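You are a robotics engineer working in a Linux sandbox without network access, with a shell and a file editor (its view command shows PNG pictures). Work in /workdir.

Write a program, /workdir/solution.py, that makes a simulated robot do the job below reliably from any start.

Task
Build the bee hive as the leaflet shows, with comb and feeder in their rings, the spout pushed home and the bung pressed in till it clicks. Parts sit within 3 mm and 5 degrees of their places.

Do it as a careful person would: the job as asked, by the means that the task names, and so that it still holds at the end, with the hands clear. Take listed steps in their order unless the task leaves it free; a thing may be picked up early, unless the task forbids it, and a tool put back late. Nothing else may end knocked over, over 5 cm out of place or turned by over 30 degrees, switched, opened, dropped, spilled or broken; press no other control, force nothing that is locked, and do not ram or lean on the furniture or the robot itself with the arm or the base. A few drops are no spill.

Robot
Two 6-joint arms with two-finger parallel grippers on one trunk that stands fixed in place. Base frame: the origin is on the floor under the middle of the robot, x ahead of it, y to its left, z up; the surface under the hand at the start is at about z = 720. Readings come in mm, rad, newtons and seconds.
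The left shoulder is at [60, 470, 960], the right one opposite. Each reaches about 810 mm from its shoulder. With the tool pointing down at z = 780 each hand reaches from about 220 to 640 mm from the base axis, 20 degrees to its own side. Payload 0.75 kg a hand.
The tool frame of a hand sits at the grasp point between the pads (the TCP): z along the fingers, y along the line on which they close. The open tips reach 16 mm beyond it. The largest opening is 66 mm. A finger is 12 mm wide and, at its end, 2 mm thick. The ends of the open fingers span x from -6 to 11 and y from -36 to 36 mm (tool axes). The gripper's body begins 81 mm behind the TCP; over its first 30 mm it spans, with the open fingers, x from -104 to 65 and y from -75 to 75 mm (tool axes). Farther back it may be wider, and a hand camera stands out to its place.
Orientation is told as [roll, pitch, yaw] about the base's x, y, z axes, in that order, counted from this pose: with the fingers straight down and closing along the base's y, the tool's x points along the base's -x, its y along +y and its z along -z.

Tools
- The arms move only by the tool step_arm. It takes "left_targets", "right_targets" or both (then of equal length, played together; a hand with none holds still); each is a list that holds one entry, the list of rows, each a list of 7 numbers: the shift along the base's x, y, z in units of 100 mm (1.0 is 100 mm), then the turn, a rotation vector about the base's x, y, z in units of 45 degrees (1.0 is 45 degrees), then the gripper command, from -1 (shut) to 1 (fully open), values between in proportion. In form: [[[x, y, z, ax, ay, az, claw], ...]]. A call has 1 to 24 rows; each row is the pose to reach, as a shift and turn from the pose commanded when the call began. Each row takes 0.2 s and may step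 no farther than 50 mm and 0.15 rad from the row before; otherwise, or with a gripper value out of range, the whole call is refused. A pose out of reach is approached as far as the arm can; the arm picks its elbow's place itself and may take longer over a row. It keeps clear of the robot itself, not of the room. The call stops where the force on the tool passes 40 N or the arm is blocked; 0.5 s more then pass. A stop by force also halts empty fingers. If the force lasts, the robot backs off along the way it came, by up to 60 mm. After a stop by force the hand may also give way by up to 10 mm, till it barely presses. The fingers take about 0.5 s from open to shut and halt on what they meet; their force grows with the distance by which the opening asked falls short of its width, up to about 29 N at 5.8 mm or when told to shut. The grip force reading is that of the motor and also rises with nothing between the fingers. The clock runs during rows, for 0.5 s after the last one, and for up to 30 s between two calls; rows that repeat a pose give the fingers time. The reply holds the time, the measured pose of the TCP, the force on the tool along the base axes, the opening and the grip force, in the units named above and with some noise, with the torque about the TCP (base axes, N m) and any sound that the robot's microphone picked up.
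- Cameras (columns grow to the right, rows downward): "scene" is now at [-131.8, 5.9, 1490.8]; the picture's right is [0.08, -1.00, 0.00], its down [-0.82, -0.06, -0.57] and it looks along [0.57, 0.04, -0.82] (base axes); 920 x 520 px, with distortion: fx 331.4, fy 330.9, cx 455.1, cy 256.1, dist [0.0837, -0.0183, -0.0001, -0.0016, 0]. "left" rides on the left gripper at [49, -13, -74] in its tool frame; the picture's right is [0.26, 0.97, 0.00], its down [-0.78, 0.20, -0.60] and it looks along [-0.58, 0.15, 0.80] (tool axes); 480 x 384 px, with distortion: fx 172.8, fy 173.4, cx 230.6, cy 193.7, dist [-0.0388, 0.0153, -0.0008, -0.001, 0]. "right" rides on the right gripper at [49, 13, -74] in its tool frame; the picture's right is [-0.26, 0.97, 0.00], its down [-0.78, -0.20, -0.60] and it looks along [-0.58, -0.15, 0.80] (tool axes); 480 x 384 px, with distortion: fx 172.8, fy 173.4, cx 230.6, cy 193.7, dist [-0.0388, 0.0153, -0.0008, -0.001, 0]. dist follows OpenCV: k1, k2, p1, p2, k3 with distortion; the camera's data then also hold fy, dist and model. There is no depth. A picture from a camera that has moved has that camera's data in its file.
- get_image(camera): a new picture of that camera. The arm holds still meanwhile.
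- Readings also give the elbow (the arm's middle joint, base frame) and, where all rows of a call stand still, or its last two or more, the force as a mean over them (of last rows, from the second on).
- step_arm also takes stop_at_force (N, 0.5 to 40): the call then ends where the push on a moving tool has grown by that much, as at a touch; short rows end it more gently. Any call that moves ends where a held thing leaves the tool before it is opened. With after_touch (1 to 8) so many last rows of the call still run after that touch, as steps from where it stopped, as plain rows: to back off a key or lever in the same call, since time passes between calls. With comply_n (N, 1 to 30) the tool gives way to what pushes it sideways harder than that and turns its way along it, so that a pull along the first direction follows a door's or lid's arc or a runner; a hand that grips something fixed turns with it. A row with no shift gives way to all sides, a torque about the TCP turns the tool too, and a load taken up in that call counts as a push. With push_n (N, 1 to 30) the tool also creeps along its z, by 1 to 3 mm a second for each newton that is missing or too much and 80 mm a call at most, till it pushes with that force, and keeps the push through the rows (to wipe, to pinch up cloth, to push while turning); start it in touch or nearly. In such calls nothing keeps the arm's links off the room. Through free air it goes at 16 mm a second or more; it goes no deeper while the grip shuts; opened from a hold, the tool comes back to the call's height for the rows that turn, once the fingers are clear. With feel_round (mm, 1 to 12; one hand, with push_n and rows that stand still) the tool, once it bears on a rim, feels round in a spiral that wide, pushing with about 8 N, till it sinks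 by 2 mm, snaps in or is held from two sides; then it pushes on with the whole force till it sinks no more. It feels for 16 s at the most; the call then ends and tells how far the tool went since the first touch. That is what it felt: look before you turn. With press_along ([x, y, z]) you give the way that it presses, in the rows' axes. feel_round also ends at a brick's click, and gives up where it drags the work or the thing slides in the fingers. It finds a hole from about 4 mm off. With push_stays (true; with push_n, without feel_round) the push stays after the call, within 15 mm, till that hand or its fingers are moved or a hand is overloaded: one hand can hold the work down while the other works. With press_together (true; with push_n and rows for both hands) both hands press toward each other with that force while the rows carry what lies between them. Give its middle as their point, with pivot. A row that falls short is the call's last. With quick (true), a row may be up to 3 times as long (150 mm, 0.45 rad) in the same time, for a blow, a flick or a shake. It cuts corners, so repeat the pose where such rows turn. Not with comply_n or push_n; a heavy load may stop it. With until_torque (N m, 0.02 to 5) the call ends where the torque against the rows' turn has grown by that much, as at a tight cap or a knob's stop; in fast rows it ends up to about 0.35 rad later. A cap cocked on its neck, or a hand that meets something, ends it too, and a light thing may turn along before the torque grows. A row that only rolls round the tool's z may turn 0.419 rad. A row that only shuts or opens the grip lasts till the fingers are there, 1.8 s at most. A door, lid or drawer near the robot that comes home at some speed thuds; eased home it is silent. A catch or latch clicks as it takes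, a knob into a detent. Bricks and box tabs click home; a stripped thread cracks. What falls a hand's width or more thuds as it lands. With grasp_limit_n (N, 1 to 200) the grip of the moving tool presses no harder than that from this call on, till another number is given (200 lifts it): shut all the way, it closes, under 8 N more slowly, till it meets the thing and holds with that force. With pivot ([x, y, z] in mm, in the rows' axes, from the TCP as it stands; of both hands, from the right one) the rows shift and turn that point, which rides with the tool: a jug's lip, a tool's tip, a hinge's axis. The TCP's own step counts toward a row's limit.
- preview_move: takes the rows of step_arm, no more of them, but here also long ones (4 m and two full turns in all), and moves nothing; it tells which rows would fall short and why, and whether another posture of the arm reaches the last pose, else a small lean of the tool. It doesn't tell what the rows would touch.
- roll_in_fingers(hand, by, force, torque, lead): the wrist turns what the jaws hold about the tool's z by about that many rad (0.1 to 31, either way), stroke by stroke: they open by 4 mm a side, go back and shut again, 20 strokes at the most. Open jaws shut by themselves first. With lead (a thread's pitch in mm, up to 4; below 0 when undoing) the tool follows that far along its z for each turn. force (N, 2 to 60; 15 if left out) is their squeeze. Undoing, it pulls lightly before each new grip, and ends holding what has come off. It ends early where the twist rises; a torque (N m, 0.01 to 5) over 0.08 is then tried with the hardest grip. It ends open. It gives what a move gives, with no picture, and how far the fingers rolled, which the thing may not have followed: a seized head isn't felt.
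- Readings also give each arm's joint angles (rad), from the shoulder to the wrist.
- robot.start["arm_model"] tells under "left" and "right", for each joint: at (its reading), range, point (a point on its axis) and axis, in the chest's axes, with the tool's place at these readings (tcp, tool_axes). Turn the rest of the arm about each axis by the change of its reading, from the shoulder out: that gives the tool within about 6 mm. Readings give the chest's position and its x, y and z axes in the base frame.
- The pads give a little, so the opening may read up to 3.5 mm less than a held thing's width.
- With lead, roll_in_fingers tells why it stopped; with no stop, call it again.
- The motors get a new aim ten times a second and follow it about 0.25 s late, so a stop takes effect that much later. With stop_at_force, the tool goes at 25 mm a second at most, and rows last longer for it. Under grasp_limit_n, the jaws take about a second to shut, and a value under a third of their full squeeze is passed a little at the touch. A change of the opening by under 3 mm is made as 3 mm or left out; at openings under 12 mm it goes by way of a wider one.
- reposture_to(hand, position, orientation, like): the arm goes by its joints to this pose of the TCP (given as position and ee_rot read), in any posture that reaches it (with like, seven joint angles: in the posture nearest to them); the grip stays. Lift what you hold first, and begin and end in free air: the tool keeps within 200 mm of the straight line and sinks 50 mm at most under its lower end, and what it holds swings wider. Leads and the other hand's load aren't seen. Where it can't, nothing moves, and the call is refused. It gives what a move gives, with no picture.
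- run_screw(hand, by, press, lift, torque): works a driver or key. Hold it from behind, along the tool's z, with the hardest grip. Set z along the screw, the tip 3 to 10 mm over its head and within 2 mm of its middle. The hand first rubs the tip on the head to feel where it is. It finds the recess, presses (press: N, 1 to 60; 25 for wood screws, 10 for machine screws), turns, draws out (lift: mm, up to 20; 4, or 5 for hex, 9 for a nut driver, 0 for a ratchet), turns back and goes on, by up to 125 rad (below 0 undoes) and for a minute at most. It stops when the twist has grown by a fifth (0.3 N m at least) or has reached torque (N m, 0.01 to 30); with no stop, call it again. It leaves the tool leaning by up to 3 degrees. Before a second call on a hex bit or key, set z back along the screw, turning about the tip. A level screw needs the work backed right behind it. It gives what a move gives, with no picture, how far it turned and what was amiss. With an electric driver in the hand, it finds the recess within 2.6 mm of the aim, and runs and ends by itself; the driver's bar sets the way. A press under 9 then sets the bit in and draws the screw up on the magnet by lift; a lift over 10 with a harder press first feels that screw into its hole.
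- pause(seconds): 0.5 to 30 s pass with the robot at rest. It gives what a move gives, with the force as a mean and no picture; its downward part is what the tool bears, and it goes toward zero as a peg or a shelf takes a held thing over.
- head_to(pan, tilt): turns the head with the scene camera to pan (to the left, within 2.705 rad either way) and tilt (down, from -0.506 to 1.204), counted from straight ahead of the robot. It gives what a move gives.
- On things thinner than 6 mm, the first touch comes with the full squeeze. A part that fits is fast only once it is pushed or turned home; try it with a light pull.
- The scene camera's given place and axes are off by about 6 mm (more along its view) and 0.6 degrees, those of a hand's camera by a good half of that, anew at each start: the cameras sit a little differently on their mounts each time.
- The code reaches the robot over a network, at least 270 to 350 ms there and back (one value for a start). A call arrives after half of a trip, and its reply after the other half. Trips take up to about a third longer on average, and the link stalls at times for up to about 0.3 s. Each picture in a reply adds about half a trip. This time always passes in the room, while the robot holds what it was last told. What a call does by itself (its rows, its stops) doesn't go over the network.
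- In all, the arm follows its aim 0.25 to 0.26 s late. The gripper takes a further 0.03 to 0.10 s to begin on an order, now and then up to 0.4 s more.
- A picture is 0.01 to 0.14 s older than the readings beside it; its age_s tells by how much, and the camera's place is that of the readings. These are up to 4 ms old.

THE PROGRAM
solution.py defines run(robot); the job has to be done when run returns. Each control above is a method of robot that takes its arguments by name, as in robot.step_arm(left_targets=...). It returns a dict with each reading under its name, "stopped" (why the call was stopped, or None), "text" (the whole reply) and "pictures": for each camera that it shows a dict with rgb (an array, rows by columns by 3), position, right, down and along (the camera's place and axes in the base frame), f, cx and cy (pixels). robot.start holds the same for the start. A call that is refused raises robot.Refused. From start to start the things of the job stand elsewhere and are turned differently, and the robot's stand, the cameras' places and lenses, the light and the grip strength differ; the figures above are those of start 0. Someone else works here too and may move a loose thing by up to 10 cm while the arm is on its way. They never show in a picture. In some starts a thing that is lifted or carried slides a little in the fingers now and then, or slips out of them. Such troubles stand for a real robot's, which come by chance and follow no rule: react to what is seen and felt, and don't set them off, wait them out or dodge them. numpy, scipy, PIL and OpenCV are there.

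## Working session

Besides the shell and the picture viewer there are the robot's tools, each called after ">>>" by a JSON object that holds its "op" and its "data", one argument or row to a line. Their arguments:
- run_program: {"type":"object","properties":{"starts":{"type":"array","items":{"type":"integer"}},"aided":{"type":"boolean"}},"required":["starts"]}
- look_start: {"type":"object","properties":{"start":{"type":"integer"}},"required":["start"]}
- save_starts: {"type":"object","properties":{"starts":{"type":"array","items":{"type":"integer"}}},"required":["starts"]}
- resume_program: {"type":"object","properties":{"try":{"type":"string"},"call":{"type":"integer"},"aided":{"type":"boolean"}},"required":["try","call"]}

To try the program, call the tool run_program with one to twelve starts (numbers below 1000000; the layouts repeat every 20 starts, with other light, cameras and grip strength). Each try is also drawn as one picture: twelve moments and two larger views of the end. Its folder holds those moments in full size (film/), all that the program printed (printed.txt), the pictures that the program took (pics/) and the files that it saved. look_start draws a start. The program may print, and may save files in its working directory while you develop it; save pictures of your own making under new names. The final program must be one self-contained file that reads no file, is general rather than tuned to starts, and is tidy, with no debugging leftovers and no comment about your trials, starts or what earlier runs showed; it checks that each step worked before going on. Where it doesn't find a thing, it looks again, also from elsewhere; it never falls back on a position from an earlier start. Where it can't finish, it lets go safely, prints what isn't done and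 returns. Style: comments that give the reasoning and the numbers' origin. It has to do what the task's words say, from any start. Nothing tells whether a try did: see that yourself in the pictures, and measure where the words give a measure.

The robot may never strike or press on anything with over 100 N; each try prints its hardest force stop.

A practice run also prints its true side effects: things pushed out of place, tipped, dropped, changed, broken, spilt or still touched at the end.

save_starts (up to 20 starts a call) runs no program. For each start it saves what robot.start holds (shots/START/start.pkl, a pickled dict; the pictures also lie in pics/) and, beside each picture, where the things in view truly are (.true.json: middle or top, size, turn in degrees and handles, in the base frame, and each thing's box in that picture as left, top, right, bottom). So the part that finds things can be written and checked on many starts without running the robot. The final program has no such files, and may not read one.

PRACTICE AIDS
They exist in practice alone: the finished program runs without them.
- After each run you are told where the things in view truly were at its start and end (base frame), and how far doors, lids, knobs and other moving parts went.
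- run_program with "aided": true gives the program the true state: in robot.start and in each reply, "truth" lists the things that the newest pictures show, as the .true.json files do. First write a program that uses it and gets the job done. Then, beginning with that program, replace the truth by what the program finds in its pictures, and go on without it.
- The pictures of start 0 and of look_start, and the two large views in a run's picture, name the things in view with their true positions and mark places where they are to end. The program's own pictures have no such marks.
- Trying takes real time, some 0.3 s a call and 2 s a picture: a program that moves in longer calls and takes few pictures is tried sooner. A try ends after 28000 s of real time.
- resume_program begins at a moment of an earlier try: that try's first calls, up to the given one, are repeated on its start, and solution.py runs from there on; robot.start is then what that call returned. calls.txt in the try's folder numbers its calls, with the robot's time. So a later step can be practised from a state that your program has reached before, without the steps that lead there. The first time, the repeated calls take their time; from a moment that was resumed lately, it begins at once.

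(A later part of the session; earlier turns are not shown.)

```bash
cd /workdir; cat src/e_world.py
```

```text
# ---------------------------------------------------------------- the estimate

# The joints read wrong by an offset that stays, chiefly in the wrist (the 2 to 6
# degrees of the robot's data), and by a wobble that changes with posture and load.
OFFSET = np.array([1.2, 0.5, 0.5, 3.0, 2.5, 3.0]) * DEG
WOBBLE = np.array([0.03, 0.04, 0.04, 0.07, 0.07, 0.07]) * DEG
FOUND = 0.2         # the least search score that is worth a closer look
GOOD_FIT = 0.38     # share of edges met plus a quarter of the score; wood grain stays below it


class World:
    """A Kalman filter over a tree of frames: tools, cameras and parts.

    Each frame but the tools has a parent (None is the base), a pose in it, and
    six states for a twist of that pose. A held part hangs on its tool, a built
    one on the floor, so a picture of any of them tells about all that it rides on.
    """

    def __init__(self):
        blocks = [f'{side} {kind}' for side in SIDES for kind in ('offset', 'wobble', 'camera')]
        blocks += ['scene camera', *SHAPES]
        self.slot = {name: slice(6 * i, 6 * i + 6) for i, name in enumerate(blocks)}
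        self.P = np.zeros((6 * len(blocks),) * 2)
        self.parent, self.local, self.errors = {}, {}, {}
        self.q, self.opening = {}, {}
        for side in SIDES:
            for kind, sigma in (('offset', OFFSET), ('wobble', WOBBLE)):
                self.errors[f'{side} {kind}'] = np.zeros(6)
                self.loosen(f'{side} {kind}', np.diag(sigma ** 2))

    def parts(self):
        return [name for name in SHAPES if name in self.local]

    def error(self, side):
        return self.errors[f'{side} offset'] + self.errors[f'{side} wobble']

    def joints(self, side):
        return self.q[side] + self.error(side)

    def read(self, side, q):
        """Takes new joint readings. The wobble is renewed over some 0.3 rad of travel."""
        keep = np.exp(-np.abs(q - self.q.get(side, q)).max() / 0.3)
        self.q[side], name = q, f'{side} wobble'
        self.errors[name] *= keep
        self.P[self.slot[name]] *= keep
        self.P[:, self.slot[name]] *= keep
        self.loosen(name, (1 - keep ** 2) * np.diag(WOBBLE ** 2))

    def locate(self, name):
        """A frame's pose, and its twist about the base's origin by each state."""
        if name is None or name in SIDES:
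            T, J = np.eye(4), np.zeros((6, len(self.P)))
            if name:
                T = forward(name, self.joints(name))
                for kind in ('offset', 'wobble'):
                    J[:, self.slot[f'{name} {kind}']] = jacobian(name, self.joints(name))
            return T, J
        T, J = self.locate(self.parent[name])
        T = T @ self.local[name]
        J[:, self.slot[name]] += adjoint(T)
        return T, J

    def pose(self, name):
        return self.locate(name)[0]

    def relative(self, a, b):
        """The pose of b in a, and the twist of b in its own frame by each state."""
        (A, JA), (B, JB) = self.locate(a), self.locate(b)
        return inv(A) @ B, adjoint(inv(B)) @ (JB - JA)

    def doubt(self, a, b):
        J = self.relative(a, b)[1]
        return J @ self.P @ J.T

    def loosen(self, name, covariance):
        self.P[self.slot[name], self.slot[name]] += covariance

    def put(self, name, parent, T, covariance):
        """Forgets what was known of a frame and starts it anew."""
        self.parent[name], self.local[name] = parent, T
        self.P[self.slot[name]] = self.P[:, self.slot[name]] = 0
        self.loosen(name, covariance)

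    def forget(self, name):
        self.local.pop(name, None)
        self.parent.pop(name, None)

    def attach(self, name, parent, covariance):
        """Hangs a part on another frame, where it is now."""
        A = np.eye(len(self.P))
        self.local[name], A[self.slot[name]] = self.relative(parent, name)
        self.parent[name], self.P = parent, A @ self.P @ A.T
        self.loosen(name, covariance)

    def reframe(self, name, T):
        """Moves a part's frame by T within the part, which looks the same that way."""
        A = np.eye(len(self.P))
        A[self.slot[name], self.slot[name]] = adjoint(inv(T))
        self.local[name], self.P = self.local[name] @ T, A @ self.P @ A.T

    def pinch(self, name, side, G):
        """Hangs a part on a hand that has shut on it, aiming at the grasp G.

        The flat pads centre the part and square it up. How it lies in their plane stays open.
        """
        self.attach(name, side, spread((0.5, 3, 0.5), (3, 1, 3), G @ PAD))
        fixed = [1, 3, 5]

        def measure():
            T, J = self.relative(name, side)
            return twist(inv(T) @ G)[fixed], J[fixed]

        self.update(measure, spread(0.5, (1.2, 0, 0.7))[fixed][:, fixed])

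    def slip(self, name, amount):
        """Allows that a part has slid by so many mm: between the pads, or on what it lies on."""
        if self.parent[name] in SIDES:
            slide = spread((1, 0.15, 1), (0.5, 1.2, 0.2), inv(self.local[name]) @ PAD)
        else:
            slide = spread((1, 1, 0), (0, 0, 0.5), inv(self.rest(name)))
        self.loosen(name, amount ** 2 * slide)

    def update(self, measure, R, gate=np.inf):
        """Takes in measure() = (residual, its Jacobian), unless it is too unlikely."""
        total = np.zeros(len(self.P))
        for _ in range(3):
            residual, H = measure()
            innovation = residual + H @ total
            weight = np.linalg.inv(H @ self.P @ H.T + R)
            if not total.any() and innovation @ weight @ innovation > gate:
                return False
            K = self.P @ H.T @ weight
            step = K @ innovation - total
            total += step
            for name in self.errors:
                self.errors[name] += step[self.slot[name]]
            for name in self.local:
                self.local[name] = self.local[name] @ nudge(step[self.slot[name]])
        A = np.eye(len(self.P)) - K @ H
        self.P = A @ self.P @ A.T + K @ R @ K.T
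        return True

    def rest(self, name):
        """The way of resting that a part's pose is nearest to."""
        upright = self.pose(name)[2, 2]
        return min(SHAPES[name].rests, key=lambda rest: abs(rest[2, 2] - upright))

    def footprint(self, name):
        return self.pose(name) @ inv(self.rest(name))

    def area(self):
        """Corners of the table's top as far as the leaflet. The boards lie about its middle."""
        if not all(board in self.local for board in BOARDS):
            return np.array([270.0, -680]), np.array([720.0, 680])
        middle = np.mean([self.pose(board)[:2, 3] for board in BOARDS], 0)
        return middle - (205, 540), middle + (215, 540)

    def ground(self, name, T):
        """The height of the table or board under a part at T; None if that is not sure."""
        if name in BOARDS:
            return TABLE_Z
        points = apply(T, np.vstack([SHAPES[name].centre, SHAPES[name].skin]))
        for board in BOARDS:
            if board not in self.local:
                return None
            inside = (150, 155) - np.abs(apply(inv(self.pose(board)), points)[:, :2])
            # A hollow frame has no hold under its middle, so at a corner it tips sooner.
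            if inside[0].min() > 10 and (inside[0].sum() > 80 or name != 'blue frame'):
                return TABLE_Z + BOARD_H
            if inside.min(1).max() > -5:
                return None
        return TABLE_Z

    def framed(self, point):
        """Whether a point lies between the walls of a frame."""
        return any(norm(self.pose(name)[:2, 3] - point[:2]) < INNER for name in self.parts() if 'frame' in name)

    def aloft(self, name):
        """Whether a part is on something higher than a board, or has fallen into a frame."""
        foot = self.footprint(name)[:3, 3]
        return foot[2] > TABLE_Z + 2 * BOARD_H + 2 or (SHAPES[name].round and self.framed(foot))

    def stand(self, name):
        """Takes in that a loose part stands level on the table or on a board, if it can be so."""
        if SHAPES[name].round and lying(self.pose(name)):
            self.reframe(name, turn(Z, heading(self.pose(name)[2, :3])))
        if self.aloft(name):
            return
        height, sigma = self.ground(name, self.pose(name)), np.array([0.2, 0.15 * DEG, 0.15 * DEG])
        if height is None:
            height, sigma = TABLE_Z + BOARD_H / 2, np.array([3, 4 * DEG, 4 * DEG])
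        elif self.rest(name) is not SHAPES[name].rests[0]:      # a tapered part lies at a slant
            sigma = np.array([1, 6 * DEG, 6 * DEG])

        def measure():
            F, J = self.footprint(name), self.locate(name)[1]
            rise = np.r_[Z, np.cross(F[:3, 3], Z)] @ J
            return np.r_[height - F[2, 3], np.cross(F[:3, 2], Z)[:2]], np.vstack([rise, J[3:5]])

        self.update(measure, np.diag(sigma ** 2), gate=30)

    def groups(self, leave_out=()):
        """Groups for Solids of all parts and arms but the named ones."""
        groups = [(self.pose(name), SHAPES[name].solids)
                  for name in self.parts() if name not in leave_out]
        for side in SIDES:
            if side not in leave_out:
                groups += arm_solids(side, self.joints(side), self.opening[side])
        return groups

    def sight(self, picture, name):
        view = inv(self.pose(f'{picture.camera} camera'))
        # A board lies under the other parts, and a misplaced one would hide their feet.
        groups = self.groups((name, *BOARDS))
        blockers = Solids([(view @ T, rows) for T, rows in groups])
        return Sight(picture, SHAPES.get(name, FINGERTIPS), blockers)

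    def score(self, picture, name, reach=1):
        """How well a picture bears out a part's pose. A half-hidden round part fits any corner."""
        sight, T = self.sight(picture, name), self.relative(f'{picture.camera} camera', name)[0]
        return sight.match(T, reach)[0] * (sight.edges(T)[1] if sight.shape.round else 1)

    def track(self, picture, name, untwin=False):
        """Fits a part near its expected pose and takes that in; tells whether it could.

        Given a hand's name it fits the open fingertips, which places that hand's camera.
        """
        camera, sight = f'{picture.camera} camera', self.sight(picture, name)
        shape = sight.shape
        T, doubt = self.relative(camera, name)[0], self.doubt(camera, name)
        centre = apply(T, shape.centre)
        about = adjoint(shift(*-shape.centre))
        sigma = np.sqrt((about @ doubt @ about.T).diagonal())
        reach = 3 * sigma[:3].max() * picture.K[0, 0] / norm(centre)
        starts = [T] + (sight.hunt(T, doubt + spread(0.1, 0.1), int(min(reach, 45))) if reach > 3 else [])

        def merit(fit):
            x = twist(inv(T) @ fit[0])
            surprise = x @ np.linalg.solve(doubt + spread(0.5, 0.5), x)
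            return fit[3] * min(1, 3 * sight.edges(fit[0])[1]) - 0.002 * surprise

        T, information, pull, met = max((sight.fit(U, 4 * doubt + spread(0.5, 0.5)) for U in starts), key=merit)
        rows, share = sight.edges(T)
        if len(rows) < 15 or (share < 0.2 and reach > 12):
            return False
        # Few edges and a wide hunt both make a chance fit likelier.
        needed = GOOD_FIT + max(0, 4 / len(rows) - 0.06) + 0.04 * (reach > 12 and not shape.round)
        if met + 0.25 * sight.match(T, 0)[0] < needed:
            return False
        if untwin:
            T, information, pull = self.untwin(sight, name, T, information, pull)
        R = np.linalg.inv(information + np.linalg.inv(spread(200, 200)))
        pull = R @ pull

        def measure():
            expected, J = self.relative(camera, name)
            return twist(inv(expected) @ T) + pull, J

        # However many edges there are, blur and shading shift them all by a part of
        # a pixel. That much doubt stays across the view, and in proportion along it.
        bias = (0.15 if picture.camera in SIDES else 0.4) * norm(centre) / picture.K[0, 0]
        # The shape's own errors add to it, and in a partial view no errors cancel.
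        bias = np.hypot(bias, shape.blur) / min(1, 2 * share)
        depth = np.r_[T[:3, :3].T @ centre, 0 * Z] * bias / shape.radius
        R += np.outer(depth, depth) + spread(bias, (1 + shape.round) * bias / shape.radius / DEG,
                                             shift(*rows[:, :3].mean(0)))
        if name in SIDES:       # the fingertips' own outline is known no better than this
            R += spread(0.4, 0.3)
        return self.update(measure, R, gate=35)

    def follow(self, picture, names, slider, amounts):
        """Tracks parts that ride on the slider. While none fits, it allows for ever more of a slide."""
        P = self.P.copy()
        for amount in amounts:
            self.slip(slider, amount)
            if any([self.track(picture, name) for name in names]):
                return True
        self.P = P
        return False

    def untwin(self, sight, name, T, information, pull):
        """Turns a part round if its pegs or its entrance show better that way."""
        shape = SHAPES[name]
        twins = [shift(*shape.centre) @ turn(Z, angle) @ shift(*-shape.centre) for angle in shape.twins]
        support, twin = max(((sight.support(T @ twin), twin) for twin in twins),
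                            key=first, default=(-np.inf, None))
        if support < sight.support(T) + 2:
            return T, information, pull
        self.reframe(name, twin)
        return sight.fit(T @ twin, spread(3, 3), (2, 1.5))[:3]

    def scan(self, picture, name, rest, height, circles, under=()):
        """Looks for a part resting so at this height, within the circles (middle, radius).

        Gives pairs of a score and a pose, the best first. Only the parts under it may overlap it.
        """
        shape, sight = SHAPES[name], self.sight(picture, name)
        camera = self.pose(f'{picture.camera} camera')
        view, middle = inv(camera), apply(rest, shape.centre)
        taken = [(inv(self.pose(other)), SHAPES[other]) for other in self.parts()
                 if other not in (name, *under) and (other in BOARDS) == (name in BOARDS)]
        low, high = self.area()
        yaws = shape.yaws if abs(rest[2, 2]) > 0.99 else range(0, 360, 20 if shape.round else 10)

        def placed(spot, yaw):
            return shift(*spot[:2], height) @ turn(Z, yaw) @ shift(*-middle[:2], 0) @ rest

        def within(spot, margin=0):
            return all(norm(spot[:2] - point[:2]) < radius + margin for point, radius in circles)

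        def attempt(spot, yaw, reach):
            score, T = sight.match(view @ placed(spot, yaw), reach)
            ray = camera[:3, :3] @ apply(T, shape.centre)
            spot = camera[:3, 3] + ray * (height + middle[2] - camera[2, 3]) / ray[2]
            gaps = [norm(np.maximum(np.abs(apply(into, spot) - other.centre) - other.half, 0))
                    for into, other in taken]
            free = min(gaps, default=np.inf) > 0.5 * shape.radius
            return score * (free and within(spot) and (low < spot[:2]).all() and (spot[:2] < high).all()), spot, yaw

        # Within a tile of a ninth of the camera's height the perspective hardly
        # changes, so there the part's picture can simply be shifted about.
        tile = max(20, (camera[2, 3] - height) / 9)
        found = []
        for spot in grid(*map(np.arange, low, high + tile / 2, (tile, tile)), [height + middle[2]]):
            seen = apply(view, spot)
            if not within(spot, tile) or not picture.within(picture.pixels(seen)) or seen[2] < 0.5 * norm(seen):
                continue
            reach = int(min(0.65 * tile * picture.K[0, 0] / seen[2], 30))
            if sight.evidence(view @ placed(spot, yaws[0]), reach)[1].max() > 0.25:
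                found.append(max((attempt(spot, yaw, reach) for yaw in yaws), key=first))
        found.sort(key=first, reverse=True)
        steps = (-5, -2.5, 0, 2.5, 5) if len(yaws) > 1 else (0,)
        results = []
        for _, spot, yaw in found[:8]:
            _, spot, yaw = max((attempt(spot, yaw + step, 4) for step in steps), key=first)
            score, spot, yaw = max((attempt(spot, yaw + twin, 1) for twin in (0, *shape.twins)), key=first)
            results.append((score, placed(spot, yaw)))
        return sorted(results, key=first, reverse=True)

    def assembly(self):
        """The floor and all that is built on it."""
        return [part for part in self.parts() if part == 'floor' or self.parent[part] not in (None, *SIDES)]

    def clashes(self, name, T):
        """Whether a part at T would lie inside another, by more than their places may err."""
        shape, others = SHAPES[name], Solids(self.groups((name, *BOARDS)))
        return others.distance(apply(T, np.vstack([shape.skin, shape.body.centre]))).min() < -6

    def search(self, picture, name, circles=(), toppled=False, dropped=False):
        """Like scan(), on the table. A toppled part may rest in any way, a dropped one also on other parts."""
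        shape, table = SHAPES[name], TABLE_Z + (name not in BOARDS) * BOARD_H / 2
        if not (toppled or dropped):
            return self.scan(picture, name, shape.rests[0], table, circles)
        places, hive = [(table, circles)], self.assembly()
        for other in set(self.parts()) - {name} if dropped else ():
            # The frames look alike from above. One that still shows well has no other lying on it.
            if shape.round or other in hive or self.score(picture, other, 6) < 1.5 * FOUND:
                point = self.pose(other)[:3, 3]
                places += [(point[2] + level, [*circles, (point, 80)], hive if other in hive else [other])
                           for level in SHAPES[other].levels]
        found = []
        for rest, place in itertools.product(shape.rests, places):
            found += [(score, T) for score, T in self.scan(picture, name, rest, *place)
                      if score > FOUND and not self.clashes(name, T)][:2]
        return sorted(found, key=first, reverse=True)

    def search_on_edge(self, picture, name, circles):
        """Like scan(), for a flat part that leans on another or stands on its side. A fit mends some 10 degrees."""
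        found, hive = [], self.assembly()
        for tilt, angle in itertools.product((18, 34, 50, 70, 90), (0, 90)[:1 + (name == 'lid')]):
            rest = turn(X, tilt) @ shift(0, HALF, 0) @ turn(Z, angle)
            found += [(score, T) for score, T in self.scan(picture, name, rest, TABLE_Z + BOARD_H / 2, circles, hive)
                      if norm((apply(T, SHAPES[name].centre) - self.pose('floor')[:3, 3])[:2]) > HALF][:2]
        return sorted(found, key=first, reverse=True)
```

```bash
cd /workdir; cat src/b_shapes.py | sed -n 1,257p
```

```text
# ---------------------------------------------------------------- the kit
# Sizes are those of the kit, measured from close-up pictures. A part's origin
# is the middle of its underside; x runs from peg to peg and -y is the front.

HALF, INNER = 62.5, 44.5            # a frame's outer and inner half width
PEG_X, PEG_R, PEG_H = 53.5, 4.0, 11.0
FLOOR_H, LID_H, BOARD_H = 26.0, 16.0, 8.0
HOLE_Z = 22.4                       # the entrance, over the blue frame's underside
SPOUT_SHANK, SPOUT_LENGTH = 16.0, 44.0
BUNG_SHANK, BUNG_H = 12.0, 28.0


def line(a, b, facing=(0, 0, 0), step=5.0):
    """Rows of (point, tangent, the side from which alone the edge shows)."""
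    a, b = np.array(a, float), np.array(b, float)
    n = max(2, round(norm(b - a) / step))
    share = np.linspace(0, 1, n + 2)[1:-1, None]
    return np.c_[a + share * (b - a), np.tile(np.r_[unit(b - a), facing], (n, 1))]


def circle(x, y, z, r, facing=(0, 0, 0)):
    a = np.linspace(0, 2 * np.pi, int(np.clip(3 * r, 10, 30)), endpoint=False)
    return np.c_[x + r * np.cos(a), y + r * np.sin(a), z + 0 * a,
                 -np.sin(a), np.cos(a), 0 * a, np.tile(facing, (len(a), 1))]


def ring_edges(inner, outer, z0, z1):
    """A low ring: its foot shows outside on the near side, inside on the far side."""
    rows = [circle(0, 0, z1, inner), circle(0, 0, z1, outer)]
    for r, sign in ((inner, -1), (outer, 1)):
        rows.append(circle(0, 0, z0, r))
        rows[-1][:, 6:] = sign * unit(rows[-1][:, :3] * (1, 1, 0)) - 0.3 * Z
    return rows


def moved(T, rows):
    """Moves rows of a point followed by directions."""
    turned = rows[:, 3:].reshape(len(rows), -1, 3) @ T[:3, :3].T
    return np.c_[apply(T, rows[:, :3]), turned.reshape(len(rows), -1)]


def box_edges(solid, step=7.0):
    centre, half = np.array(solid[:3]), np.array(solid[3:6])
    corners = [np.array(c) for c in itertools.product((-1, 1), repeat=3)]
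    return np.vstack([line(centre + a * half, centre + b * half, step=step)
                      for a, b in itertools.combinations(corners, 2) if (a != b).sum() == 1])


def grid(xs, ys, zs):
    return np.array(list(itertools.product(xs, ys, zs)), float)


def spots(points, facing):
    """Rows of (point, normal) at which a surface's colour is looked up."""
    return np.c_[points, np.broadcast_to(facing, points.shape)]


def ring_spots(r, z, facing=None):
    a = np.arange(12) * np.pi / 6
    out = np.c_[np.cos(a), np.sin(a), 0 * a]
    return spots(r * out + z * Z, out if facing is None else facing)


class Shape:
    """What a part fills and what it looks like.

    cones are (x, y, r0, z0, r1, z1): their outlines depend on the viewpoint.
    colours are pairs of a colour's name and spots() of that colour.
    yaws are the turns that a search has to try, twins the further turns after
    which the part looks nearly the same, rests its poses over its footprint (the
    usual one first), levels the heights at which other parts can lie on it, and
    blur the mm by which its edges may differ from these.
    """

    def __init__(self, solids, edges, colours, cones=(), yaws=(0,), twins=(),
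                 rests=(np.eye(4),), levels=(), blur=0.25):
        self.solids, self.edges, self.cones = solids, np.vstack(edges), cones
        self.yaws, self.twins, self.rests, self.levels, self.blur = yaws, twins, rests, levels, blur
        self.spots = np.vstack([points for _, points in colours])
        self.spot_colours = np.concatenate(
            [[list(COLOURS).index(name)] * len(points) for name, points in colours])
        self.body = Solids([(np.eye(4), solids)])
        self.skin = np.vstack([self.edges[::2, :3], self.spots[:, :3]])
        low, high = self.edges[:, :3].min(0), self.edges[:, :3].max(0)
        self.centre, self.half = (low + high) / 2, (high - low) / 2
        self.radius = self.half.max()
        self.round = all(solid[6] for solid in solids)

    def outline(self, eye):
        """Rows of (point, tangent) of the edges that show from the eye."""
        edges = self.edges
        rows = [edges[((eye - edges[:, :3]) * edges[:, 6:]).sum(1) >= 0, :6]]
        for x, y, r0, z0, r1, z1 in self.cones:
            slope = (r1 - r0) / (z1 - z0)
            cos = (r0 + slope * (eye[2] - z0)) / (np.hypot(eye[0] - x, eye[1] - y) + 1e-9)
            if abs(cos) < 1:
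                rise = np.linspace(0, z1 - z0, round((z1 - z0) / 3) + 2)[1:-1, None]
                for a in np.arctan2(eye[1] - y, eye[0] - x) + np.arccos(cos) * np.array([-1, 1]):
                    out = np.array([np.cos(a), np.sin(a), 0])
                    along = Z + slope * out
                    rows.append(np.c_[(x, y, z0) + r0 * out + rise * along,
                                      np.tile(unit(along), (len(rise), 1))])
        rows = np.vstack(rows)
        return rows[~self.body.hide(rows[:, :3], eye)]


def pegs(z):
    """Solids, edges and cones of the two pegs, whose tops are chamfered."""
    xs, neck = (-PEG_X, PEG_X), z + PEG_H - 1.4
    return ([post(x, 0, PEG_R, z, neck) for x in xs] + [post(x, 0, 2.6, neck, z + PEG_H) for x in xs],
            [circle(x, 0, height, PEG_R) for x in xs for height in (z, neck)],
            [(x, 0, PEG_R, z, PEG_R, neck) for x in xs])


def frame_shape(paint, h, inside=()):
    solids, edges, cones = pegs(h)
    solids += [box(s * INNER, s * HALF, -HALF, HALF, 0, h) for s in (-1, 1)]
    solids += [box(-HALF, HALF, s * INNER, s * HALF, 0, h) for s in (-1, 1)]
    edges += list(inside)
    colours = []
    # The paint stops 1.5 mm short of the wood's edges and stands 0.3 mm proud.
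    # Where a painted face shows, the paint's rim is the clearer edge, except at
    # a corner that stands against the background.
    x, y, z0, z1 = HALF - 1.2, -HALF - 0.3, 1.4, h - 1.7
    for angle in (0, 90, 180, 270):
        side = [line((-x, y, z1), (x, y, z1), -Y),
                line((-HALF, -HALF, h), (HALF, -HALF, h), Y),
                line((-INNER, -INNER, h), (INNER, -INNER, h))]
        for s in (-1, 1):
            side += [line((s * x, y, z0), (s * x, y, z1), s * X),
                     line((s * HALF, -HALF, 0), (s * HALF, -HALF, h), -s * X),
                     line((s * 9, y, z0), (s * x, y, z0), -Y)]
        if paint == 'blue' and angle == 0:
            # The entrance lies in a bare patch, 21 wide and 32.4 high.
            side += [line((s * 10.6, y, z0), (s * 10.6, y, 32.4), -Y, 4) for s in (-1, 1)]
            side += [line((-10.6, y, 32.4), (10.6, y, 32.4), -Y, 4),
                     moved(shift(0, -HALF, HOLE_Z) @ turn(X, 90), circle(0, 0, 0, 7.4, Z))]
        T = turn(Z, angle)
        edges.append(moved(T, np.vstack(side)))
        face = grid((-50, -35, -20, 20, 35, 50), [y], (0.3 * h, 0.7 * h))
        colours += [(paint, moved(T, spots(face, -Y))),
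                    ('wood', moved(T, spots(grid((-30, 30), [-PEG_X], [h]), Z)))]
    if paint == 'blue':
        return Shape(solids, edges, colours, cones, range(0, 90, 9), (90, 180, 270), levels=[h + 5])
    solids.append(box(-INNER, INNER, -INNER, INNER, 0, 5))
    return Shape(solids, edges, colours, cones, range(0, 90, 9), (90,), levels=[5, h + 5])


def floor_shape():
    """The origin is under the ring; the landing board adds 30 mm in front."""
    solids, edges, cones = pegs(FLOOR_H)
    plate = box(-HALF, HALF, -HALF - 30, HALF, 14, FLOOR_H)
    solids += [plate, box(-HALF + 6, HALF - 6, -HALF - 25, HALF - 5, 0, 14)]
    edges += [box_edges(plate, 5)] + ring_edges(27, 31, FLOOR_H, FLOOR_H + 5)
    top = grid((-52, -38, 38, 52), (-65, -40, -15, 20, 50), [FLOOR_H])
    return Shape(solids, edges, [('wood', spots(top, Z))], cones, range(0, 180, 9), (180,),
                 levels=[FLOOR_H + 2])


def lid_shape():
    solids = [box(-HALF, HALF, -HALF, HALF, 0, LID_H)]
    solids += [box(-HALF, HALF, s * 41, s * 57.5, LID_H, 31.5) for s in (-1, 1)]
    edges = [box_edges(solid) for solid in solids]
    edges += [circle(0, 0, LID_H, 9.45)] + [circle(x, 0, LID_H, 4.5) for x in (-PEG_X, PEG_X)]
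    xs = (-50, -30, 30, 50)
    colours = [('red', spots(grid(xs + (-10, 10), (-49, 49), [31.5]), Z)),
               ('pink', spots(grid(xs, (-18, 18), [LID_H]), Z))]
    return Shape(solids, edges, colours, yaws=range(0, 180, 9), levels=[LID_H])


def round_shape(colour, tiers, extra=(), slants=(0,), usually_lies=False, **more):
    """A turned part from its tiers (r0, z0, r1, z1).

    It may stand, be upturned, or lie with its x up and its axis dipping by one of the slants.
    """
    edges = [circle(0, 0, z, r) for r, z in np.unique(np.reshape(tiers, (-1, 2)), axis=0)]
    faces = [ring_spots(max(r0, r1), z0 + (z1 - z0) * s)
             for r0, z0, r1, z1 in tiers for s in (0.3, 0.7)]
    (foot_r, foot, _, _), (_, _, top_r, top) = tiers[0], tiers[-1]
    faces += [ring_spots(0.6 * top_r, top, Z), ring_spots(0.6 * foot_r, foot, -Z)]
    tipped = [turn(Y, -90 - slant) @ shift(0, 0, -(foot + top) / 2) for slant in slants]
    rests = [np.eye(4), *(shift(0, 0, -apply(T, np.vstack(edges)[:, :3])[:, 2].min()) @ T for T in tipped),
             shift(0, 0, foot + top) @ turn(Y, 180)]
    solids = [post(0, 0, (r0 + r1) / 2, z0, z1) for r0, z0, r1, z1 in tiers]
    solids += [post(0, 0, above[0] - 1, below[3] - 1, above[1] + 1) for below, above in zip(tiers, tiers[1:])
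               if above[1] > below[3]]
    return Shape(solids, edges + list(extra), [(colour, np.vstack(faces))],
                 [(0, 0, *tier) for tier in tiers], rests=rests[usually_lies:], **more)


def board_shape():
    """A parts board. Its rim, along +y, is on the far side from the robot."""
    solids = [box(-150, 150, -155, 155, 0, BOARD_H), box(-150, 150, 147, 155, 0, 30)]
    top = grid((-138, -70, 0, 70, 138), (-143, -70, 0, 60, 115), [BOARD_H])
    return Shape(solids, [box_edges(solid, 16) for solid in solids],
                 [('grey', spots(top, Z))], yaws=range(-105, -74, 5))


def fingertips_shape():
    """The open fingers' outlines in the tool's frame, as the hands' cameras see them."""
    edges, dark = [], []
    for s in (-1, 1):
        a, b = np.array([8.65, s * 33.1, 16.05]), np.array([-1.5, s * 32.9, 15.7])
        edges += [line(a, b, step=1.3), line(a, a + (7.65, s * 14.45, -36), step=3),
                  line(b, b + (-6.25, s * 1.5, -20), step=2.5)]
        dark += [(3.5 + x * (3 + 0.2 * k), s * 33, 14 - k) for x in (-1, 1) for k in (0, 6, 12)]
    return Shape([box(0, 1, 0, 1, -200, -199)], edges, [('black', spots(np.array(dark), -Z))])


# A tint is (log green/red, log blue/red, log brightness). Each picture is shifted
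# till the table has this one, which takes out the light and the camera's cast.
TABLE_TINT = np.array([-0.44, -0.99, 4.61])
# Mean and scatter of each material's hue (degrees), saturation and brightness, sampled on the kit.
COLOURS = {
    'grey': ((-114.5, 0.5, 4.75), (5, 0.1, 0.35)),
    'wood': ((-111, 0.78, 5.1), (2.5, 0.1, 0.2)),
    'blue': ((110, 0.5, 4.05), (28, 0.25, 0.4)),     # the red table's glow turns it purple
    'green': ((-28, 0.43, 3.8), (24, 0.13, 0.35)),
    'yellow': ((-103.8, 1.77, 4.1), (2, 0.25, 0.3)),
    'red': ((-128.8, 1.87, 4.53), (2.5, 0.3, 0.3)),
    'pink': ((-119.3, 1.21, 4.78), (1.5, 0.13, 0.2)),
    'wax': ((-109.5, 1.25, 4.4), (1.5, 0.2, 0.4)),
    'orange': ((-111.3, 2.06, 3.75), (2.5, 0.35, 0.4)),
    'cork': ((-112.5, 0.9, 4.6), (1.8, 0.14, 0.45)),
    'straw': ((-107, 0.9, 4.65), (2.3, 0.17, 0.5)),
    'black': ((0, 0.2, 3.3), (1000, 0.25, 0.6)),
}

HONEY_FRAME = frame_shape('yellow', 40, ring_edges(16.5, 20, 5, 9) + [
    line((-INNER, y, 5), (INNER, y, 5)) for y in (-34.5, 34.5)])
SHAPES = {
    'lid': lid_shape(),
    'blue frame': frame_shape('blue', 60),
    'green frame': frame_shape('green', 45, [circle(0, 0, 5, 30)]),
    'first yellow frame': HONEY_FRAME,
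    'second yellow frame': HONEY_FRAME,
    'floor': floor_shape(),
    'first board': board_shape(),
    'second board': board_shape(),
    # The comb is four rounded discs, each 8 high.
    'comb': round_shape('wax', [(r, z + 2, r, z + 6) for r, z in ((25, 0), (24, 8), (22, 16), (18, 24))],
                        slants=[18], blur=0.7),
    'feeder': round_shape('orange', [(15, 0, 17, 27.7)], [circle(0, 0, 27.7, 14.9)], slants=[-4]),
    # The spout's z runs from its nose to its mouth, and it rests on its side.
    'spout': round_shape('straw', [(6.85, 0, 6.85, SPOUT_SHANK),
                                   (11, SPOUT_SHANK, 11, SPOUT_LENGTH)],
                         [circle(0, 0, SPOUT_LENGTH, 5.7)], usually_lies=True),
    # The bung lies on its head's side, or on its head's rim and its shank's tip.
    'bung': round_shape('cork', [(7.6, 0, 9, 1.2), (9, 1.2, 9, BUNG_SHANK), (13.9, BUNG_SHANK, 13.9, BUNG_H - 0.5)],
                        slants=[0, -26]),
}
IN_CHOCKS = SHAPES['spout'].rests[0]
CHOCKS = shift(75.4, -87, BOARD_H) @ turn(Z, 90)      # they are fixed to the left board
FINGERTIPS = fingertips_shape()
BOARDS = ('first board', 'second board')
```

```bash
cd /workdir; cat src/f_rig.py
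```

```text
# ---------------------------------------------------------------- moving

# N mm per rad: a joint's load, from the force reading, over its lag behind the command.
STIFFNESS = np.array([120, 190, 190, 90, 90, 60]) * 1e3
# N, from the parts' volumes; the small ones are too light to matter.
WEIGHT = {'blue frame': 3.3, 'green frame': 2.8, 'first yellow frame': 2.6,
          'second yellow frame': 2.6, 'lid': 2.2, 'comb': 0.4}
ROOM = 15.0     # mm kept between a travelling hand and everything else
DROOP = 20.0    # mm more under a flat part, where reach allows: held at one side, it may tilt by some 10 degrees
LEVELS = (0, 30, 60, 80, 100, 125, 150, 180, 210, 245, 280)     # mm over the lower end at which a way may cross
CLEAR = 13.5    # mm by which the fingers open to let go: 3.5 for the pads' give and 5 a side
PARK = {side: shift(280, SHOULDER[side][1], 1080) @ DOWN for side in SIDES}


def other_side(side):
    return SIDES[side == 'left']


def raised(side, T, rise):
    """The pose lifted, and drawn in as far as keeps the wrist within 585 mm."""
    T = shift(0, 0, rise) @ T
    wrist = T[:3, 3] - T[:3, 2] * WRIST_TO_TCP - SHOULDER[side]
    excess = norm(wrist[:2]) - np.sqrt(max(585 ** 2 - wrist[2] ** 2, 0))
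    return shift(*-unit(wrist[:2]) * np.clip(excess, 0, rise), 0) @ T


def distance_apart(A, B):
    """mm between two poses, a rad counting as the 300 mm of a row's limits."""
    x = twist(inv(A) @ B)
    return max(norm(x[:3]), 300 * norm(x[3:]))


def straight(side, A, B, step):
    """Postures along the straight line from A (left out) to B; None if one is out of reach.

    A joint halts at its stop, so that the tool may tilt off the line.
    """
    n = int(np.ceil(distance_apart(A, B) / step + 1e-6))
    path = [inverse(side, between(A, B, k / n)) for k in range(1, n + 1)]
    return None if any(q is None for q in path) else [np.clip(q, *JOINT_RANGE) for q in path]


def ascent(side, q, rise, step):
    """Postures from q on that lift the tool; None if one is out of reach.

    A nearly stretched wrist that would spin round on the way stays as it is instead.
    """
    T = forward(side, q)
    path = straight(side, T, raised(side, T, rise), step) if rise else []
    if path and np.abs(np.diff([q] + path, axis=0)).max() > 0.6:
        path = [np.r_[lifted[:3], q[3:]] for lifted in path]
    return None if path is None else [q] + path


def sweep(side, qa, qb, step):
    """Postures from qa (left out) to qb, evenly in the joints, at most step apart."""
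    poses = [forward(side, q) for q in np.linspace(qa, qb, 7)]
    longest = 6.2 * max(map(distance_apart, poses, poses[1:]))
    n = int(np.ceil(max(longest, 250 * np.abs(qb - qa).max()) / step + 1e-6))
    return list(np.linspace(qa, qb, n + 1)[1:])


def stroked(side, q, point, stroke):
    """The posture with the wrist turned so that a point of the tool makes a level stroke.

    The wrist has little play, unlike the big joints. A stroke is (x, y, turn about z),
    the turn counted by its way at a frame's pegs, some 50 mm from the middle.
    """
    J = jacobian(side, q, apply(forward(side, q), point))[[0, 1, 5], 3:] * [[1], [1], [50]]
    return q + np.r_[0, 0, 0, np.linalg.pinv(J, 0.05) @ stroke]


def spiral(reach):
    """Strokes that wind outward in two rounds and back in a third, with a slight twisting."""
    k = np.arange(1, 25)
    size = reach * np.interp(k, (0, 15, 19, 24), (0.25, 1, 1, 0))
    return size[:, None] * np.c_[np.cos(k * np.pi / 4), np.sin(k * np.pi / 4), 0.3 * np.sin(1.9 * k)]


class Rig:
    """The robot together with the estimate. Poses and postures here are true ones."""

    def __init__(self, robot):
        self.robot, self.world = robot, World()
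        self.asked = dict.fromkeys(SIDES, FULL_OPENING)
        self.aim, self.trim, self.mount, self.clicked = {}, {}, {}, False
        self.casts = {}         # each camera's colour cast in its first picture, which shows the whole table
        self.shunned = []       # the arms' postures at the setbacks of the present step
        self.barred = []        # pairs of a side and a posture to which this step has found no way
        self.span = dict.fromkeys(SIDES, 0)     # the opening at which each hand last shut on something
        self.take(robot.start)
        self.take_aim()
        for side in SIDES:
            told = Picture(side, robot.start['pictures'][side]).told
            self.mount[side] = inv(forward(side, self.world.q[side])) @ told
            self.world.put(f'{side} camera', side, self.mount[side], spread(3, 0.3))

    def take_aim(self):
        """At the start and after a stop, the robot commands what keeps the arms where they are.

        aim is the commanded posture, trim the part of the lag that slack() misses.
        """
        for side, q in self.world.q.items():
            self.aim[side], self.trim[side] = q + self.slack(side, q)[0], np.zeros(6)

    def take(self, reply):
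        """Takes in a reply. Its tool poses are finer than its joint angles."""
        self.reply = reply
        self.clicked |= any(sound in str(reply.get('heard')) for sound in ('snap', 'click'))
        for side in SIDES:
            roll, pitch, yaw = reply[f'{side}_ee_rot']
            T = pose(rot(Z * yaw) @ rot(Y * pitch) @ rot(X * roll), reply[f'{side}_position'])
            q, coarse = inverse(side, T @ DOWN), np.delete(reply[f'{side}_joint angles'], 2)
            self.world.read(side, coarse if q is None or np.abs(q - coarse).max() > 0.03 else q)
            self.world.opening[side] = reply[f'{side}_opening']

    def picture(self, camera):
        picture = Picture(camera, self.robot.get_image(camera=camera)['pictures'][camera])
        picture.prepare(self.casts.get(camera))
        self.casts.setdefault(camera, picture.cast)
        if camera in SIDES:     # the arm may have crept since its last reading
            q = inverse(camera, picture.told @ inv(self.mount[camera]))
            if q is not None and np.abs(q - self.world.q[camera]).max() < 0.05:
                self.world.read(camera, q)
        return picture

    def held(self, side):
        return next((name for name, parent in self.world.parent.items()
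                     if parent == side and name in SHAPES), None)

    def strain(self, side, path):
        """How awkward the worst posture is; inf near a joint's stop, the stretched arm or wrist."""
        if any(q is None for q in path) or any(
                hand == side and np.abs(path - q).max(1).min() < 0.15 for hand, q in self.barred):
            return np.inf
        q = np.array(path) - self.world.error(side)
        margin = np.minimum(q - JOINT_RANGE[0], JOINT_RANGE[1] - q).min(1)
        _, _, elbow, twirl, bend, roll = q.T
        if margin.min() < 0.06 or elbow.min() < 0.62 or bend.min() < 0.25:
            return np.inf
        excess = np.maximum([2 * (0.95 - elbow), 0.6 - bend, bend - 1.8, 10 * (0.16 - margin)], 0).sum(0)
        return (excess + 0.15 * twirl ** 2 + 0.04 * roll ** 2).max()

    def distaste(self, side, path):
        """A cost for postures in which a setback came, so that the next attempt differs."""
        return sum(q is not None and np.abs(q - postures[side]).max() < 0.4
                   for postures in self.shunned for q in path)

    # -- clearance

    def obstacles(self, side, leave_out=(), more=()):
        """All that this hand and its load must keep off. The furniture is boxed in generously, by the table."""
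        (_, right), (back, left) = self.world.area()
        room = [box(-500, 1500, -1500, 1500, 0, TABLE_Z),
                box(-500, 185, -1500, 1500, 0, 833),                # the robot's platform
                box(back + 10, 1500, -1500, 1500, 0, 1000),         # the leaflet
                box(250, 1500, right - 35, -1500, 0, 900),          # the next table, with a mill's crank
                box(250, 1500, right - 130, -1500, 0, 1400),        # the mill
                box(250, 1500, left + 250, 1500, 0, 1100)]          # the counter
        room += [post(*shoulder[:2], 110, 0, 1010) for shoulder in SHOULDER.values()]
        groups = self.world.groups((side, self.held(side), *leave_out))
        return Solids(groups + [(np.eye(4), room)] + list(more))

    def clearance(self, side, path, obstacles, opening=None, load=None):
        """The least room along a path, as far as its first touch; load holds further points in the tool's frame."""
        points, extra = hand_points(self.world.opening[side] if opening is None else opening)
        least = np.inf
        for q in path:
            joints, _, T = links(side, q)
            forearm = np.linspace(joints[2], joints[3], 7)
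            least = min(least, (obstacles.distance(apply(T, points)) - extra).min(),
                        obstacles.distance(forearm, 120).min() - 45)
            if load is not None:
                least = min(least, obstacles.distance(apply(T, load)).min())
            if least < 0:
                break
        return least

    def load(self, side):
        name = self.held(side)
        return apply(self.world.local[name], SHAPES[name].skin) if name else None

    # -- commands

    def slack(self, side, q):
        """Sag and play of the joints, in rad.

        At rest the command minus the reading is the sag plus or minus the play, by
        the way the joint last moved. Both grow with the weight that a joint bears.
        The figures are a fit to that difference over the arm's reach.
        """
        points, _, T = links(side, q)
        out = (norm(points[3, :2] - SHOULDER[side][:2]) / 550) ** 2
        sag = np.array([0, -5 - 15 * out, -12 - 4 * out, 0, 3, 0]) * 1e-3
        play = np.array([5.5, 4 + 11 * out, 7, 2.3, 1.5, 3.3]) * 1e-3
        name = self.held(side)
        if name in WEIGHT:
            centre = apply(T @ self.world.local[name], SHAPES[name].centre)
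            bend = WEIGHT[name] * jacobian(side, q, centre)[2] / STIFFNESS
            return sag + bend, play + 0.3 * np.abs(bend)
        return sag, play

    def command(self, side, commands, hold=0, **options):
        """Plays commanded postures as rows. A stop or a slip ends it with a Setback.

        Rows of 44 mm keep within the 50 that a row may step. An opening that shrinks
        by more than the pads' give of 3.5 mm means that the part has slipped.
        """
        rows = []
        for q in np.clip(commands, JOINT_RANGE[0] + 0.02, JOINT_RANGE[1] - 0.02):
            rows += sweep(side, rows[-1] if rows else self.aim[side], q, 44)
        rows += rows[-1:] * hold
        claw = 2 * self.asked[side] / FULL_OPENING - 1
        while rows:
            chunk, rows, A = rows[:24], rows[24:], forward(side, self.aim[side])
            poses = [forward(side, q) for q in chunk]
            targets = [np.r_[(T[:3, 3] - A[:3, 3]) / 100,
                             rotvec(T[:3, :3] @ A[:3, :3].T) / (45 * DEG), claw].tolist() for T in poses]
            openings = dict(self.world.opening)
            self.take(self.robot.step_arm(**{f'{side}_targets': [targets]}, **options))
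            self.aim[side] = chunk[-1]
            if self.reply['stopped'] or 'out of reach' in self.reply['text']:
                self.take_aim()
                raise Setback(f'the {side} arm {self.reply["stopped"] or "fell short"}')
            for hand in SIDES:
                if self.held(hand) and self.world.opening[hand] < openings[hand] - 3.5:
                    raise Setback(f'the {self.held(hand)} slips from the fingers')

    def drive(self, side, path, free=True, hold=0):
        """Follows postures, one a row, each joint's command leading by its sag and play.

        Where nothing can hold the hand back (free), the lag that remains mends the trim.
        Rows count from the robot's own command, so a lag after long moves also mends the aim.
        """
        start = q = self.world.q[side]
        sag, play = self.slack(side, q)
        way = np.clip((self.aim[side] - q - sag - self.trim[side]) / play, -1, 1)
        commands = []
        for target in path - self.world.error(side):
            moves = np.abs(target - q) > 4e-4
            way = np.where(moves, np.sign(target - q), way)
            if not commands:    # all joints take up their play first, to set off together
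                commands.append(q + sag + self.trim[side] + way * play)
            self.trim[side] *= np.exp(-np.abs(target - q).max())
            q = np.where(moves, target, q)
            sag, play = self.slack(side, q)
            commands.append(q + sag + self.trim[side] + way * play)
        self.command(side, commands, hold)
        if distance_apart(forward(side, q), forward(side, self.world.q[side])) > 25:
            raise Setback(f'the {side} arm is held back')
        if free:
            lag = (q - self.world.q[side]) * (q != start)
            self.trim[side] += 0.4 * lag
            self.aim[side] = self.aim[side] - 0.2 * lag * (len(path) > 6)

    def press(self, side, T, force, way=-Z, reach=0):
        """Presses with the tips, by leading the joints till their springs give that force.

        Under load the hand drifts aside, so 2 N a mm steer it back in line with the pose T.
        Strokes of the wrist then free what has wedged.
        """
        q, tips = self.world.q[side], 16 * Z
        drift = apply(self.world.pose(side), tips) - apply(T, tips)
        load = force * way - np.clip(2 * (drift - (drift @ way) * way), -5, 5)
        lead = load @ jacobian(side, q, apply(forward(side, q), tips))[:3] / STIFFNESS
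        sag, play = self.slack(side, q)
        command = q + sag + lead + np.clip(lead, -play, play)
        rocking = [stroked(side, command, tips, stroke) for stroke in spiral(reach)[12:] if reach]
        self.command(side, [*np.linspace(self.aim[side], command, 4)[1:], *rocking], hold=3)

    def grip(self, side, opening, force=200):
        self.asked[side] = opening
        self.command(side, [self.aim[side]], hold=2, grasp_limit_n=force)
        self.span[side] = self.world.opening[side] * (opening == 0)

    def unclasp(self, side):
        """Opens the fingers till they press on nothing.

        A part may have slid up between their roots, where it holds them less far
        apart. So they open beyond the width at which they shut on it.
        """
        for _ in range(4):
            self.grip(side, min(max(self.world.opening[side], self.span[side]) + CLEAR, FULL_OPENING))
            if self.reply[f'{side}_gripper_force'] < 5:
                return
        raise Setback(f'the {side} hand does not come free')

    def slide(self, side, T, step=12, free=True):
        """Moves the tool straight to T, by step mm a row."""
        path = straight(side, self.world.pose(side), T, step)
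        if path is None or np.abs(np.diff([self.world.joints(side)] + path, axis=0)).max() > 1:
            raise NoWay(f'the {side} arm cannot go straight there')
        self.drive(side, path, free, hold=1)

    def lift(self, side, rise):
        self.slide(side, raised(side, self.world.pose(side), rise))

    def sink(self, side):
        """Lowers the hand straight down till it or its load is about to touch something."""
        T, obstacles, load = self.world.pose(side), self.obstacles(side), self.load(side)
        path = [self.world.joints(side)]
        for depth in range(0, 500, 4):
            q = inverse(side, shift(0, 0, -depth) @ T)
            if q is None or self.clearance(side, [q], obstacles, load=load) <= 0:
                break
            path.append(q)
        self.drive(side, path, free=False, hold=1)

    def settle(self, side, T, point, tolerance=(0.7, 0.7, 2), axes=np.eye(3)):
        """Brings a point that rides on the tool to where it is with the tool at T.

        The tolerances hold along the given axes. Every move of the three big joints
        ends about a millimetre at random, so as few of them as possible take part,
        and the wrist does the rest at the price of a slight tilt.
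        """
        scale = np.r_[tolerance, [0.6 * DEG] * 3]
        turned = np.kron(np.eye(2), axes.T) / scale[:, None]
        aim = apply(T @ inv(self.world.pose(side)), point)
        on_tool = apply(inv(T), aim)
        for _ in range(3):
            now, q = self.world.pose(side), self.world.joints(side)
            error = turned @ np.r_[aim - apply(now, on_tool), rotvec(T[:3, :3] @ now[:3, :3].T)]
            if np.abs(error).max() < 1:
                return True
            J = turned @ jacobian(side, q, apply(now, on_tool))
            options = []
            for big in itertools.product((False, True), repeat=3):
                used = np.array(big + (True,) * 3)
                step = np.zeros(6)
                step[used] = np.linalg.lstsq(J[:, used], error, rcond=None)[0]
                options.append((norm(error - J @ step) ** 2 + 1.0 * sum(big), step))
            self.drive(side, [q + min(options, key=first)[1]], hold=1)
        return False

    def wiggle(self, side, poses, point, strokes):
        """Makes for the poses while the wrist strokes a point, one stroke to each pose."""
        on_tool, path = apply(inv(self.world.pose(side)), point), [inverse(side, T) for T in poses]
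        if any(q is None for q in path):
            raise Setback(f'the {side} arm cannot go there')
        self.drive(side, [stroked(side, q, on_tool, stroke) for q, stroke in zip(path, strokes)], False, 1)

    def route(self, side, goal, ignore=()):
        """The lowest way to a posture that keeps clear: up, across and down.

        An end may be in a tight spot. From there the room has to grow, with the
        rise and by 4 mm a row across, till it is the usual one.
        """
        if goal is None:
            raise NoWay(f'the {side} arm does not reach so far')
        start, load, obstacles = self.world.joints(side), self.load(side), self.obstacles(side, ignore)
        span = self.world.opening[side] if self.held(side) else self.asked[side]
        A, B = forward(side, start), forward(side, goal)
        step = 30 if self.held(side) else 42
        ends = [self.clearance(side, [q], obstacles, span, load) for q in (start, goal)]
        if ends[1] < 2:
            raise NoWay(f'no room for the {side} hand there')

        def way(vias, level, extra=0):
            rises = [max(0, min(A[2, 3], B[2, 3]) + level - T[2, 3]) + extra for T in (A, B)]
            up, down = (ascent(side, q, rise, step) for q, rise in zip((start, goal), rises))
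            if up is None or down is None:
                return None
            stops = [up[-1], *vias, down[-1]]
            across = [q for a, b in zip(stops, stops[1:]) for q in sweep(side, a, b, step)]
            gain = 4 * np.arange(len(across))
            rooms = [*np.minimum(ends[0] + rises[0] + gain + 4, ends[1] + rises[1] + gain[::-1]),
                     *np.repeat(ends, (len(up), len(down)))]
            clear = all(self.clearance(side, [q], obstacles, span, load) >= min(ROOM, room - 2)
                        for q, room in zip(across + up + down, rooms))
            return up[1:] + across + down[-2::-1] if clear else None

        droops = load is not None and not SHAPES[self.held(side)].round
        for vias, level in itertools.product(([], [inverse(side, PARK[side])]), LEVELS):
            lowest = way(vias, level)
            if lowest:
                return (droops and way(vias, level, DROOP)) or lowest
        raise NoWay(f'no clear way for the {side} arm')

    def travel(self, side, goal, opening=None):
        if opening is not None:
            self.asked[side] = opening
        try:
            self.drive(side, self.route(side, goal), hold=1)
        except NoWay:
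            if goal is not None:
                self.barred.append((side, goal))
            raise

    def park(self, side):
        """Takes an arm to its waiting place, after the other one if that bars the way."""
        if distance_apart(self.world.pose(side), PARK[side]) > 60:
            try:
                self.travel(side, inverse(side, PARK[side]))
            except NoWay:
                for hand in (other_side(side), side):
                    self.travel(hand, inverse(hand, PARK[hand]))

    def viewpoint(self, side, target, distances, azimuths, elevations, cost, more=(), room=25):
        """A free posture whose camera has the target in sight, clear of the fingers.

        The azimuths are those of the camera as seen from the target. cost(q, azimuth)
        adds the caller's wishes; more holds groups that will stand in the way.
        """
        mount = self.world.local[f'{side} camera']
        look = mount[:3, :3] @ unit(np.array([0, -0.4, 1]))     # the picture's upper half
        options = []
        for (i, distance), azimuth, (k, elevation) in itertools.product(
                enumerate(distances), azimuths, enumerate(elevations)):
            out = (turn(Z, azimuth) @ turn(Y, -elevation))[:3, 0]
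            eye = target + distance * out
            for roll in range(0, 360, 20):
                R = rot(out * roll * DEG) @ aligning(look, -out)
                q = inverse(side, pose(R, eye - R @ mount[:3, 3]))
                strain = self.strain(side, [q])
                if strain < np.inf:
                    options.append((strain + cost(q, azimuth) + 0.4 * (i + k) + self.distaste(side, [q]), q, eye))
        obstacles, between_us = self.obstacles(side, more=more), self.obstacles(side)
        for _, q, eye in sorted(options, key=first):
            if (not between_us.hide((target + 0.35 * (eye - target))[None], eye)[0]
                    and self.clearance(side, [q], obstacles, FULL_OPENING) >= room):
                return q
        return None
```

```bash
cd /workdir/dev; cat ed.py; cat > t.py <<'EOF'
from ed import *
sub('g_job.py', """        least, most = width - (3.5 if width < 30 else 5), 51 if name == 'comb' else width + 3
        if not least < self.world.opening[side] < most:""",
"""        least, most = (min(width, 36), 48) if name == 'comb' else (width, width)
        if not least - (3.5 if width < 30 else 5) < self.world.opening[side] < most + 3:""")
sub('g_job.py', """        board's edge. Such a pose has to fit a little better than the usual one.
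""", """        board's edge. Such a pose has to fit a little better than the usual one. A round
        part that is free to lean fits nearly any blur, so in the open each degree counts against it.
""")
sub('g_job.py', """                    unlikely = lean > 0 or (toppled and not handled)
                    finds.append((world.score(picture, name) - 0.05 * unlikely, world.__dict__, toppled))
""", """                    unlikely = lean > 0 or (toppled and not handled)
                    if shape.round and not world.aloft(name):
                        unlikely += norm(world.footprint(name)[2, :2]) / np.sin(10 * DEG)
                    finds.append((world.score(picture, name) - 0.05 * unlikely, world.__dict__, toppled))
""")
EOF
cat mk.py; grep -n "import\|solution\|all.py" lib.py | head -20; ls /workdir/runs/062_start459/pics | sed -n 118,260p | tr '\n' ' '
```

```text
def sub(f,a,b,n=1):
    p='/workdir/'+(f if '/' in f else 'src/'+f); s=open(p).read(); assert s.count(a)>=1 and (n==0 or s.count(a)==n),(f,s.count(a),a[:60]); open(p,'w').write(s.replace(a,b))
def span(f,a,b,new):
    p='/workdir/'+(f if '/' in f else 'src/'+f); s=open(p).read(); i=s.index(a); j=s.index(b,i) if b else len(s); open(p,'w').write(s[:i]+new+s[j:])
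"""mk.py [last step] [run first-step] [exp.py]: builds solution.py with the dev wrapper"""
import sys,glob,pickle,base64,zlib
src=''.join(open(f).read() for f in sorted(glob.glob('/workdir/src/[a-z]_*.py')))
exp=open('/workdir/dev/'+sys.argv.pop()).read() if sys.argv[-1].endswith('.py') and len(sys.argv)>1 else ''
last=int(sys.argv[1]) if len(sys.argv)>1 else 99; first=0; state=''; call=0
if len(sys.argv)>2:
    first=int(sys.argv[3]); d=glob.glob(f'/workdir/runs/{sys.argv[2]}*')[0]
    e=[e for e in pickle.load(open(d+'/log.pkl','rb')) if e['kind']=='state' and e['step']==first][int(__import__('os').environ.get('K',0))]
    state=base64.b64encode(zlib.compress(e['state'])).decode(); call=e['n']; print('resume',d.split('/')[-1],'call',call)
open('/workdir/solution.py','w').write(src+exp+f'\nLAST={last}; FIRST={first}; CALL0={call}; STATE={state!r}\n'+open('/workdir/dev/wrap.py').read())
1:import glob,pickle,json,os,sys,time
4:from built import *
5:from show import grid as montage
194_left.png 197_left.json 197_left.png 199_left.json 199_left.png 201_left.json 201_left.png 204_left.json 204_left.png 207_right.json 207_right.png 209_right.json 209_right.png 212_right.json 212_right.png 216_left.json 216_left.png 220_scene.json 220_scene.png 221_scene.json 221_scene.png 223_left.json 223_left.png 226_left.json 226_left.png 229_left.json 229_left.png 231_left.json 231_left.png 234_left.json 234_left.png 237_left.json 237_left.png 239_left.json 239_left.png 242_left.json 242_left.png 244_left.json 244_left.png 248_left.json 248_left.png 250_left.json 250_left.png 252_left.json 252_left.png 256_left.json 256_left.png 259_left.json 259_left.png 262_right.json 262_right.png 265_right.json 265_right.png 268_right.json 268_right.png 270_scene.json 270_scene.png 271_scene.json 271_scene.png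 273_left.json 273_left.png 275_left.json 275_left.png 278_left.json 278_left.png 281_left.json 281_left.png 284_left.json 284_left.png 286_left.json 286_left.png 288_left.json 288_left.png 290_left.json 290_left.png 293_left.json 293_left.png 296_left.json 296_left.png 298_left.json 298_left.png 301_left.json 301_left.png 304_left.json 304_left.png 306_left.json 306_left.png 311_left.json 311_left.png 313_right.json 313_right.png 315_left.json 315_left.png 316_right.json 316_right.png 322_left.json 322_left.png 
```

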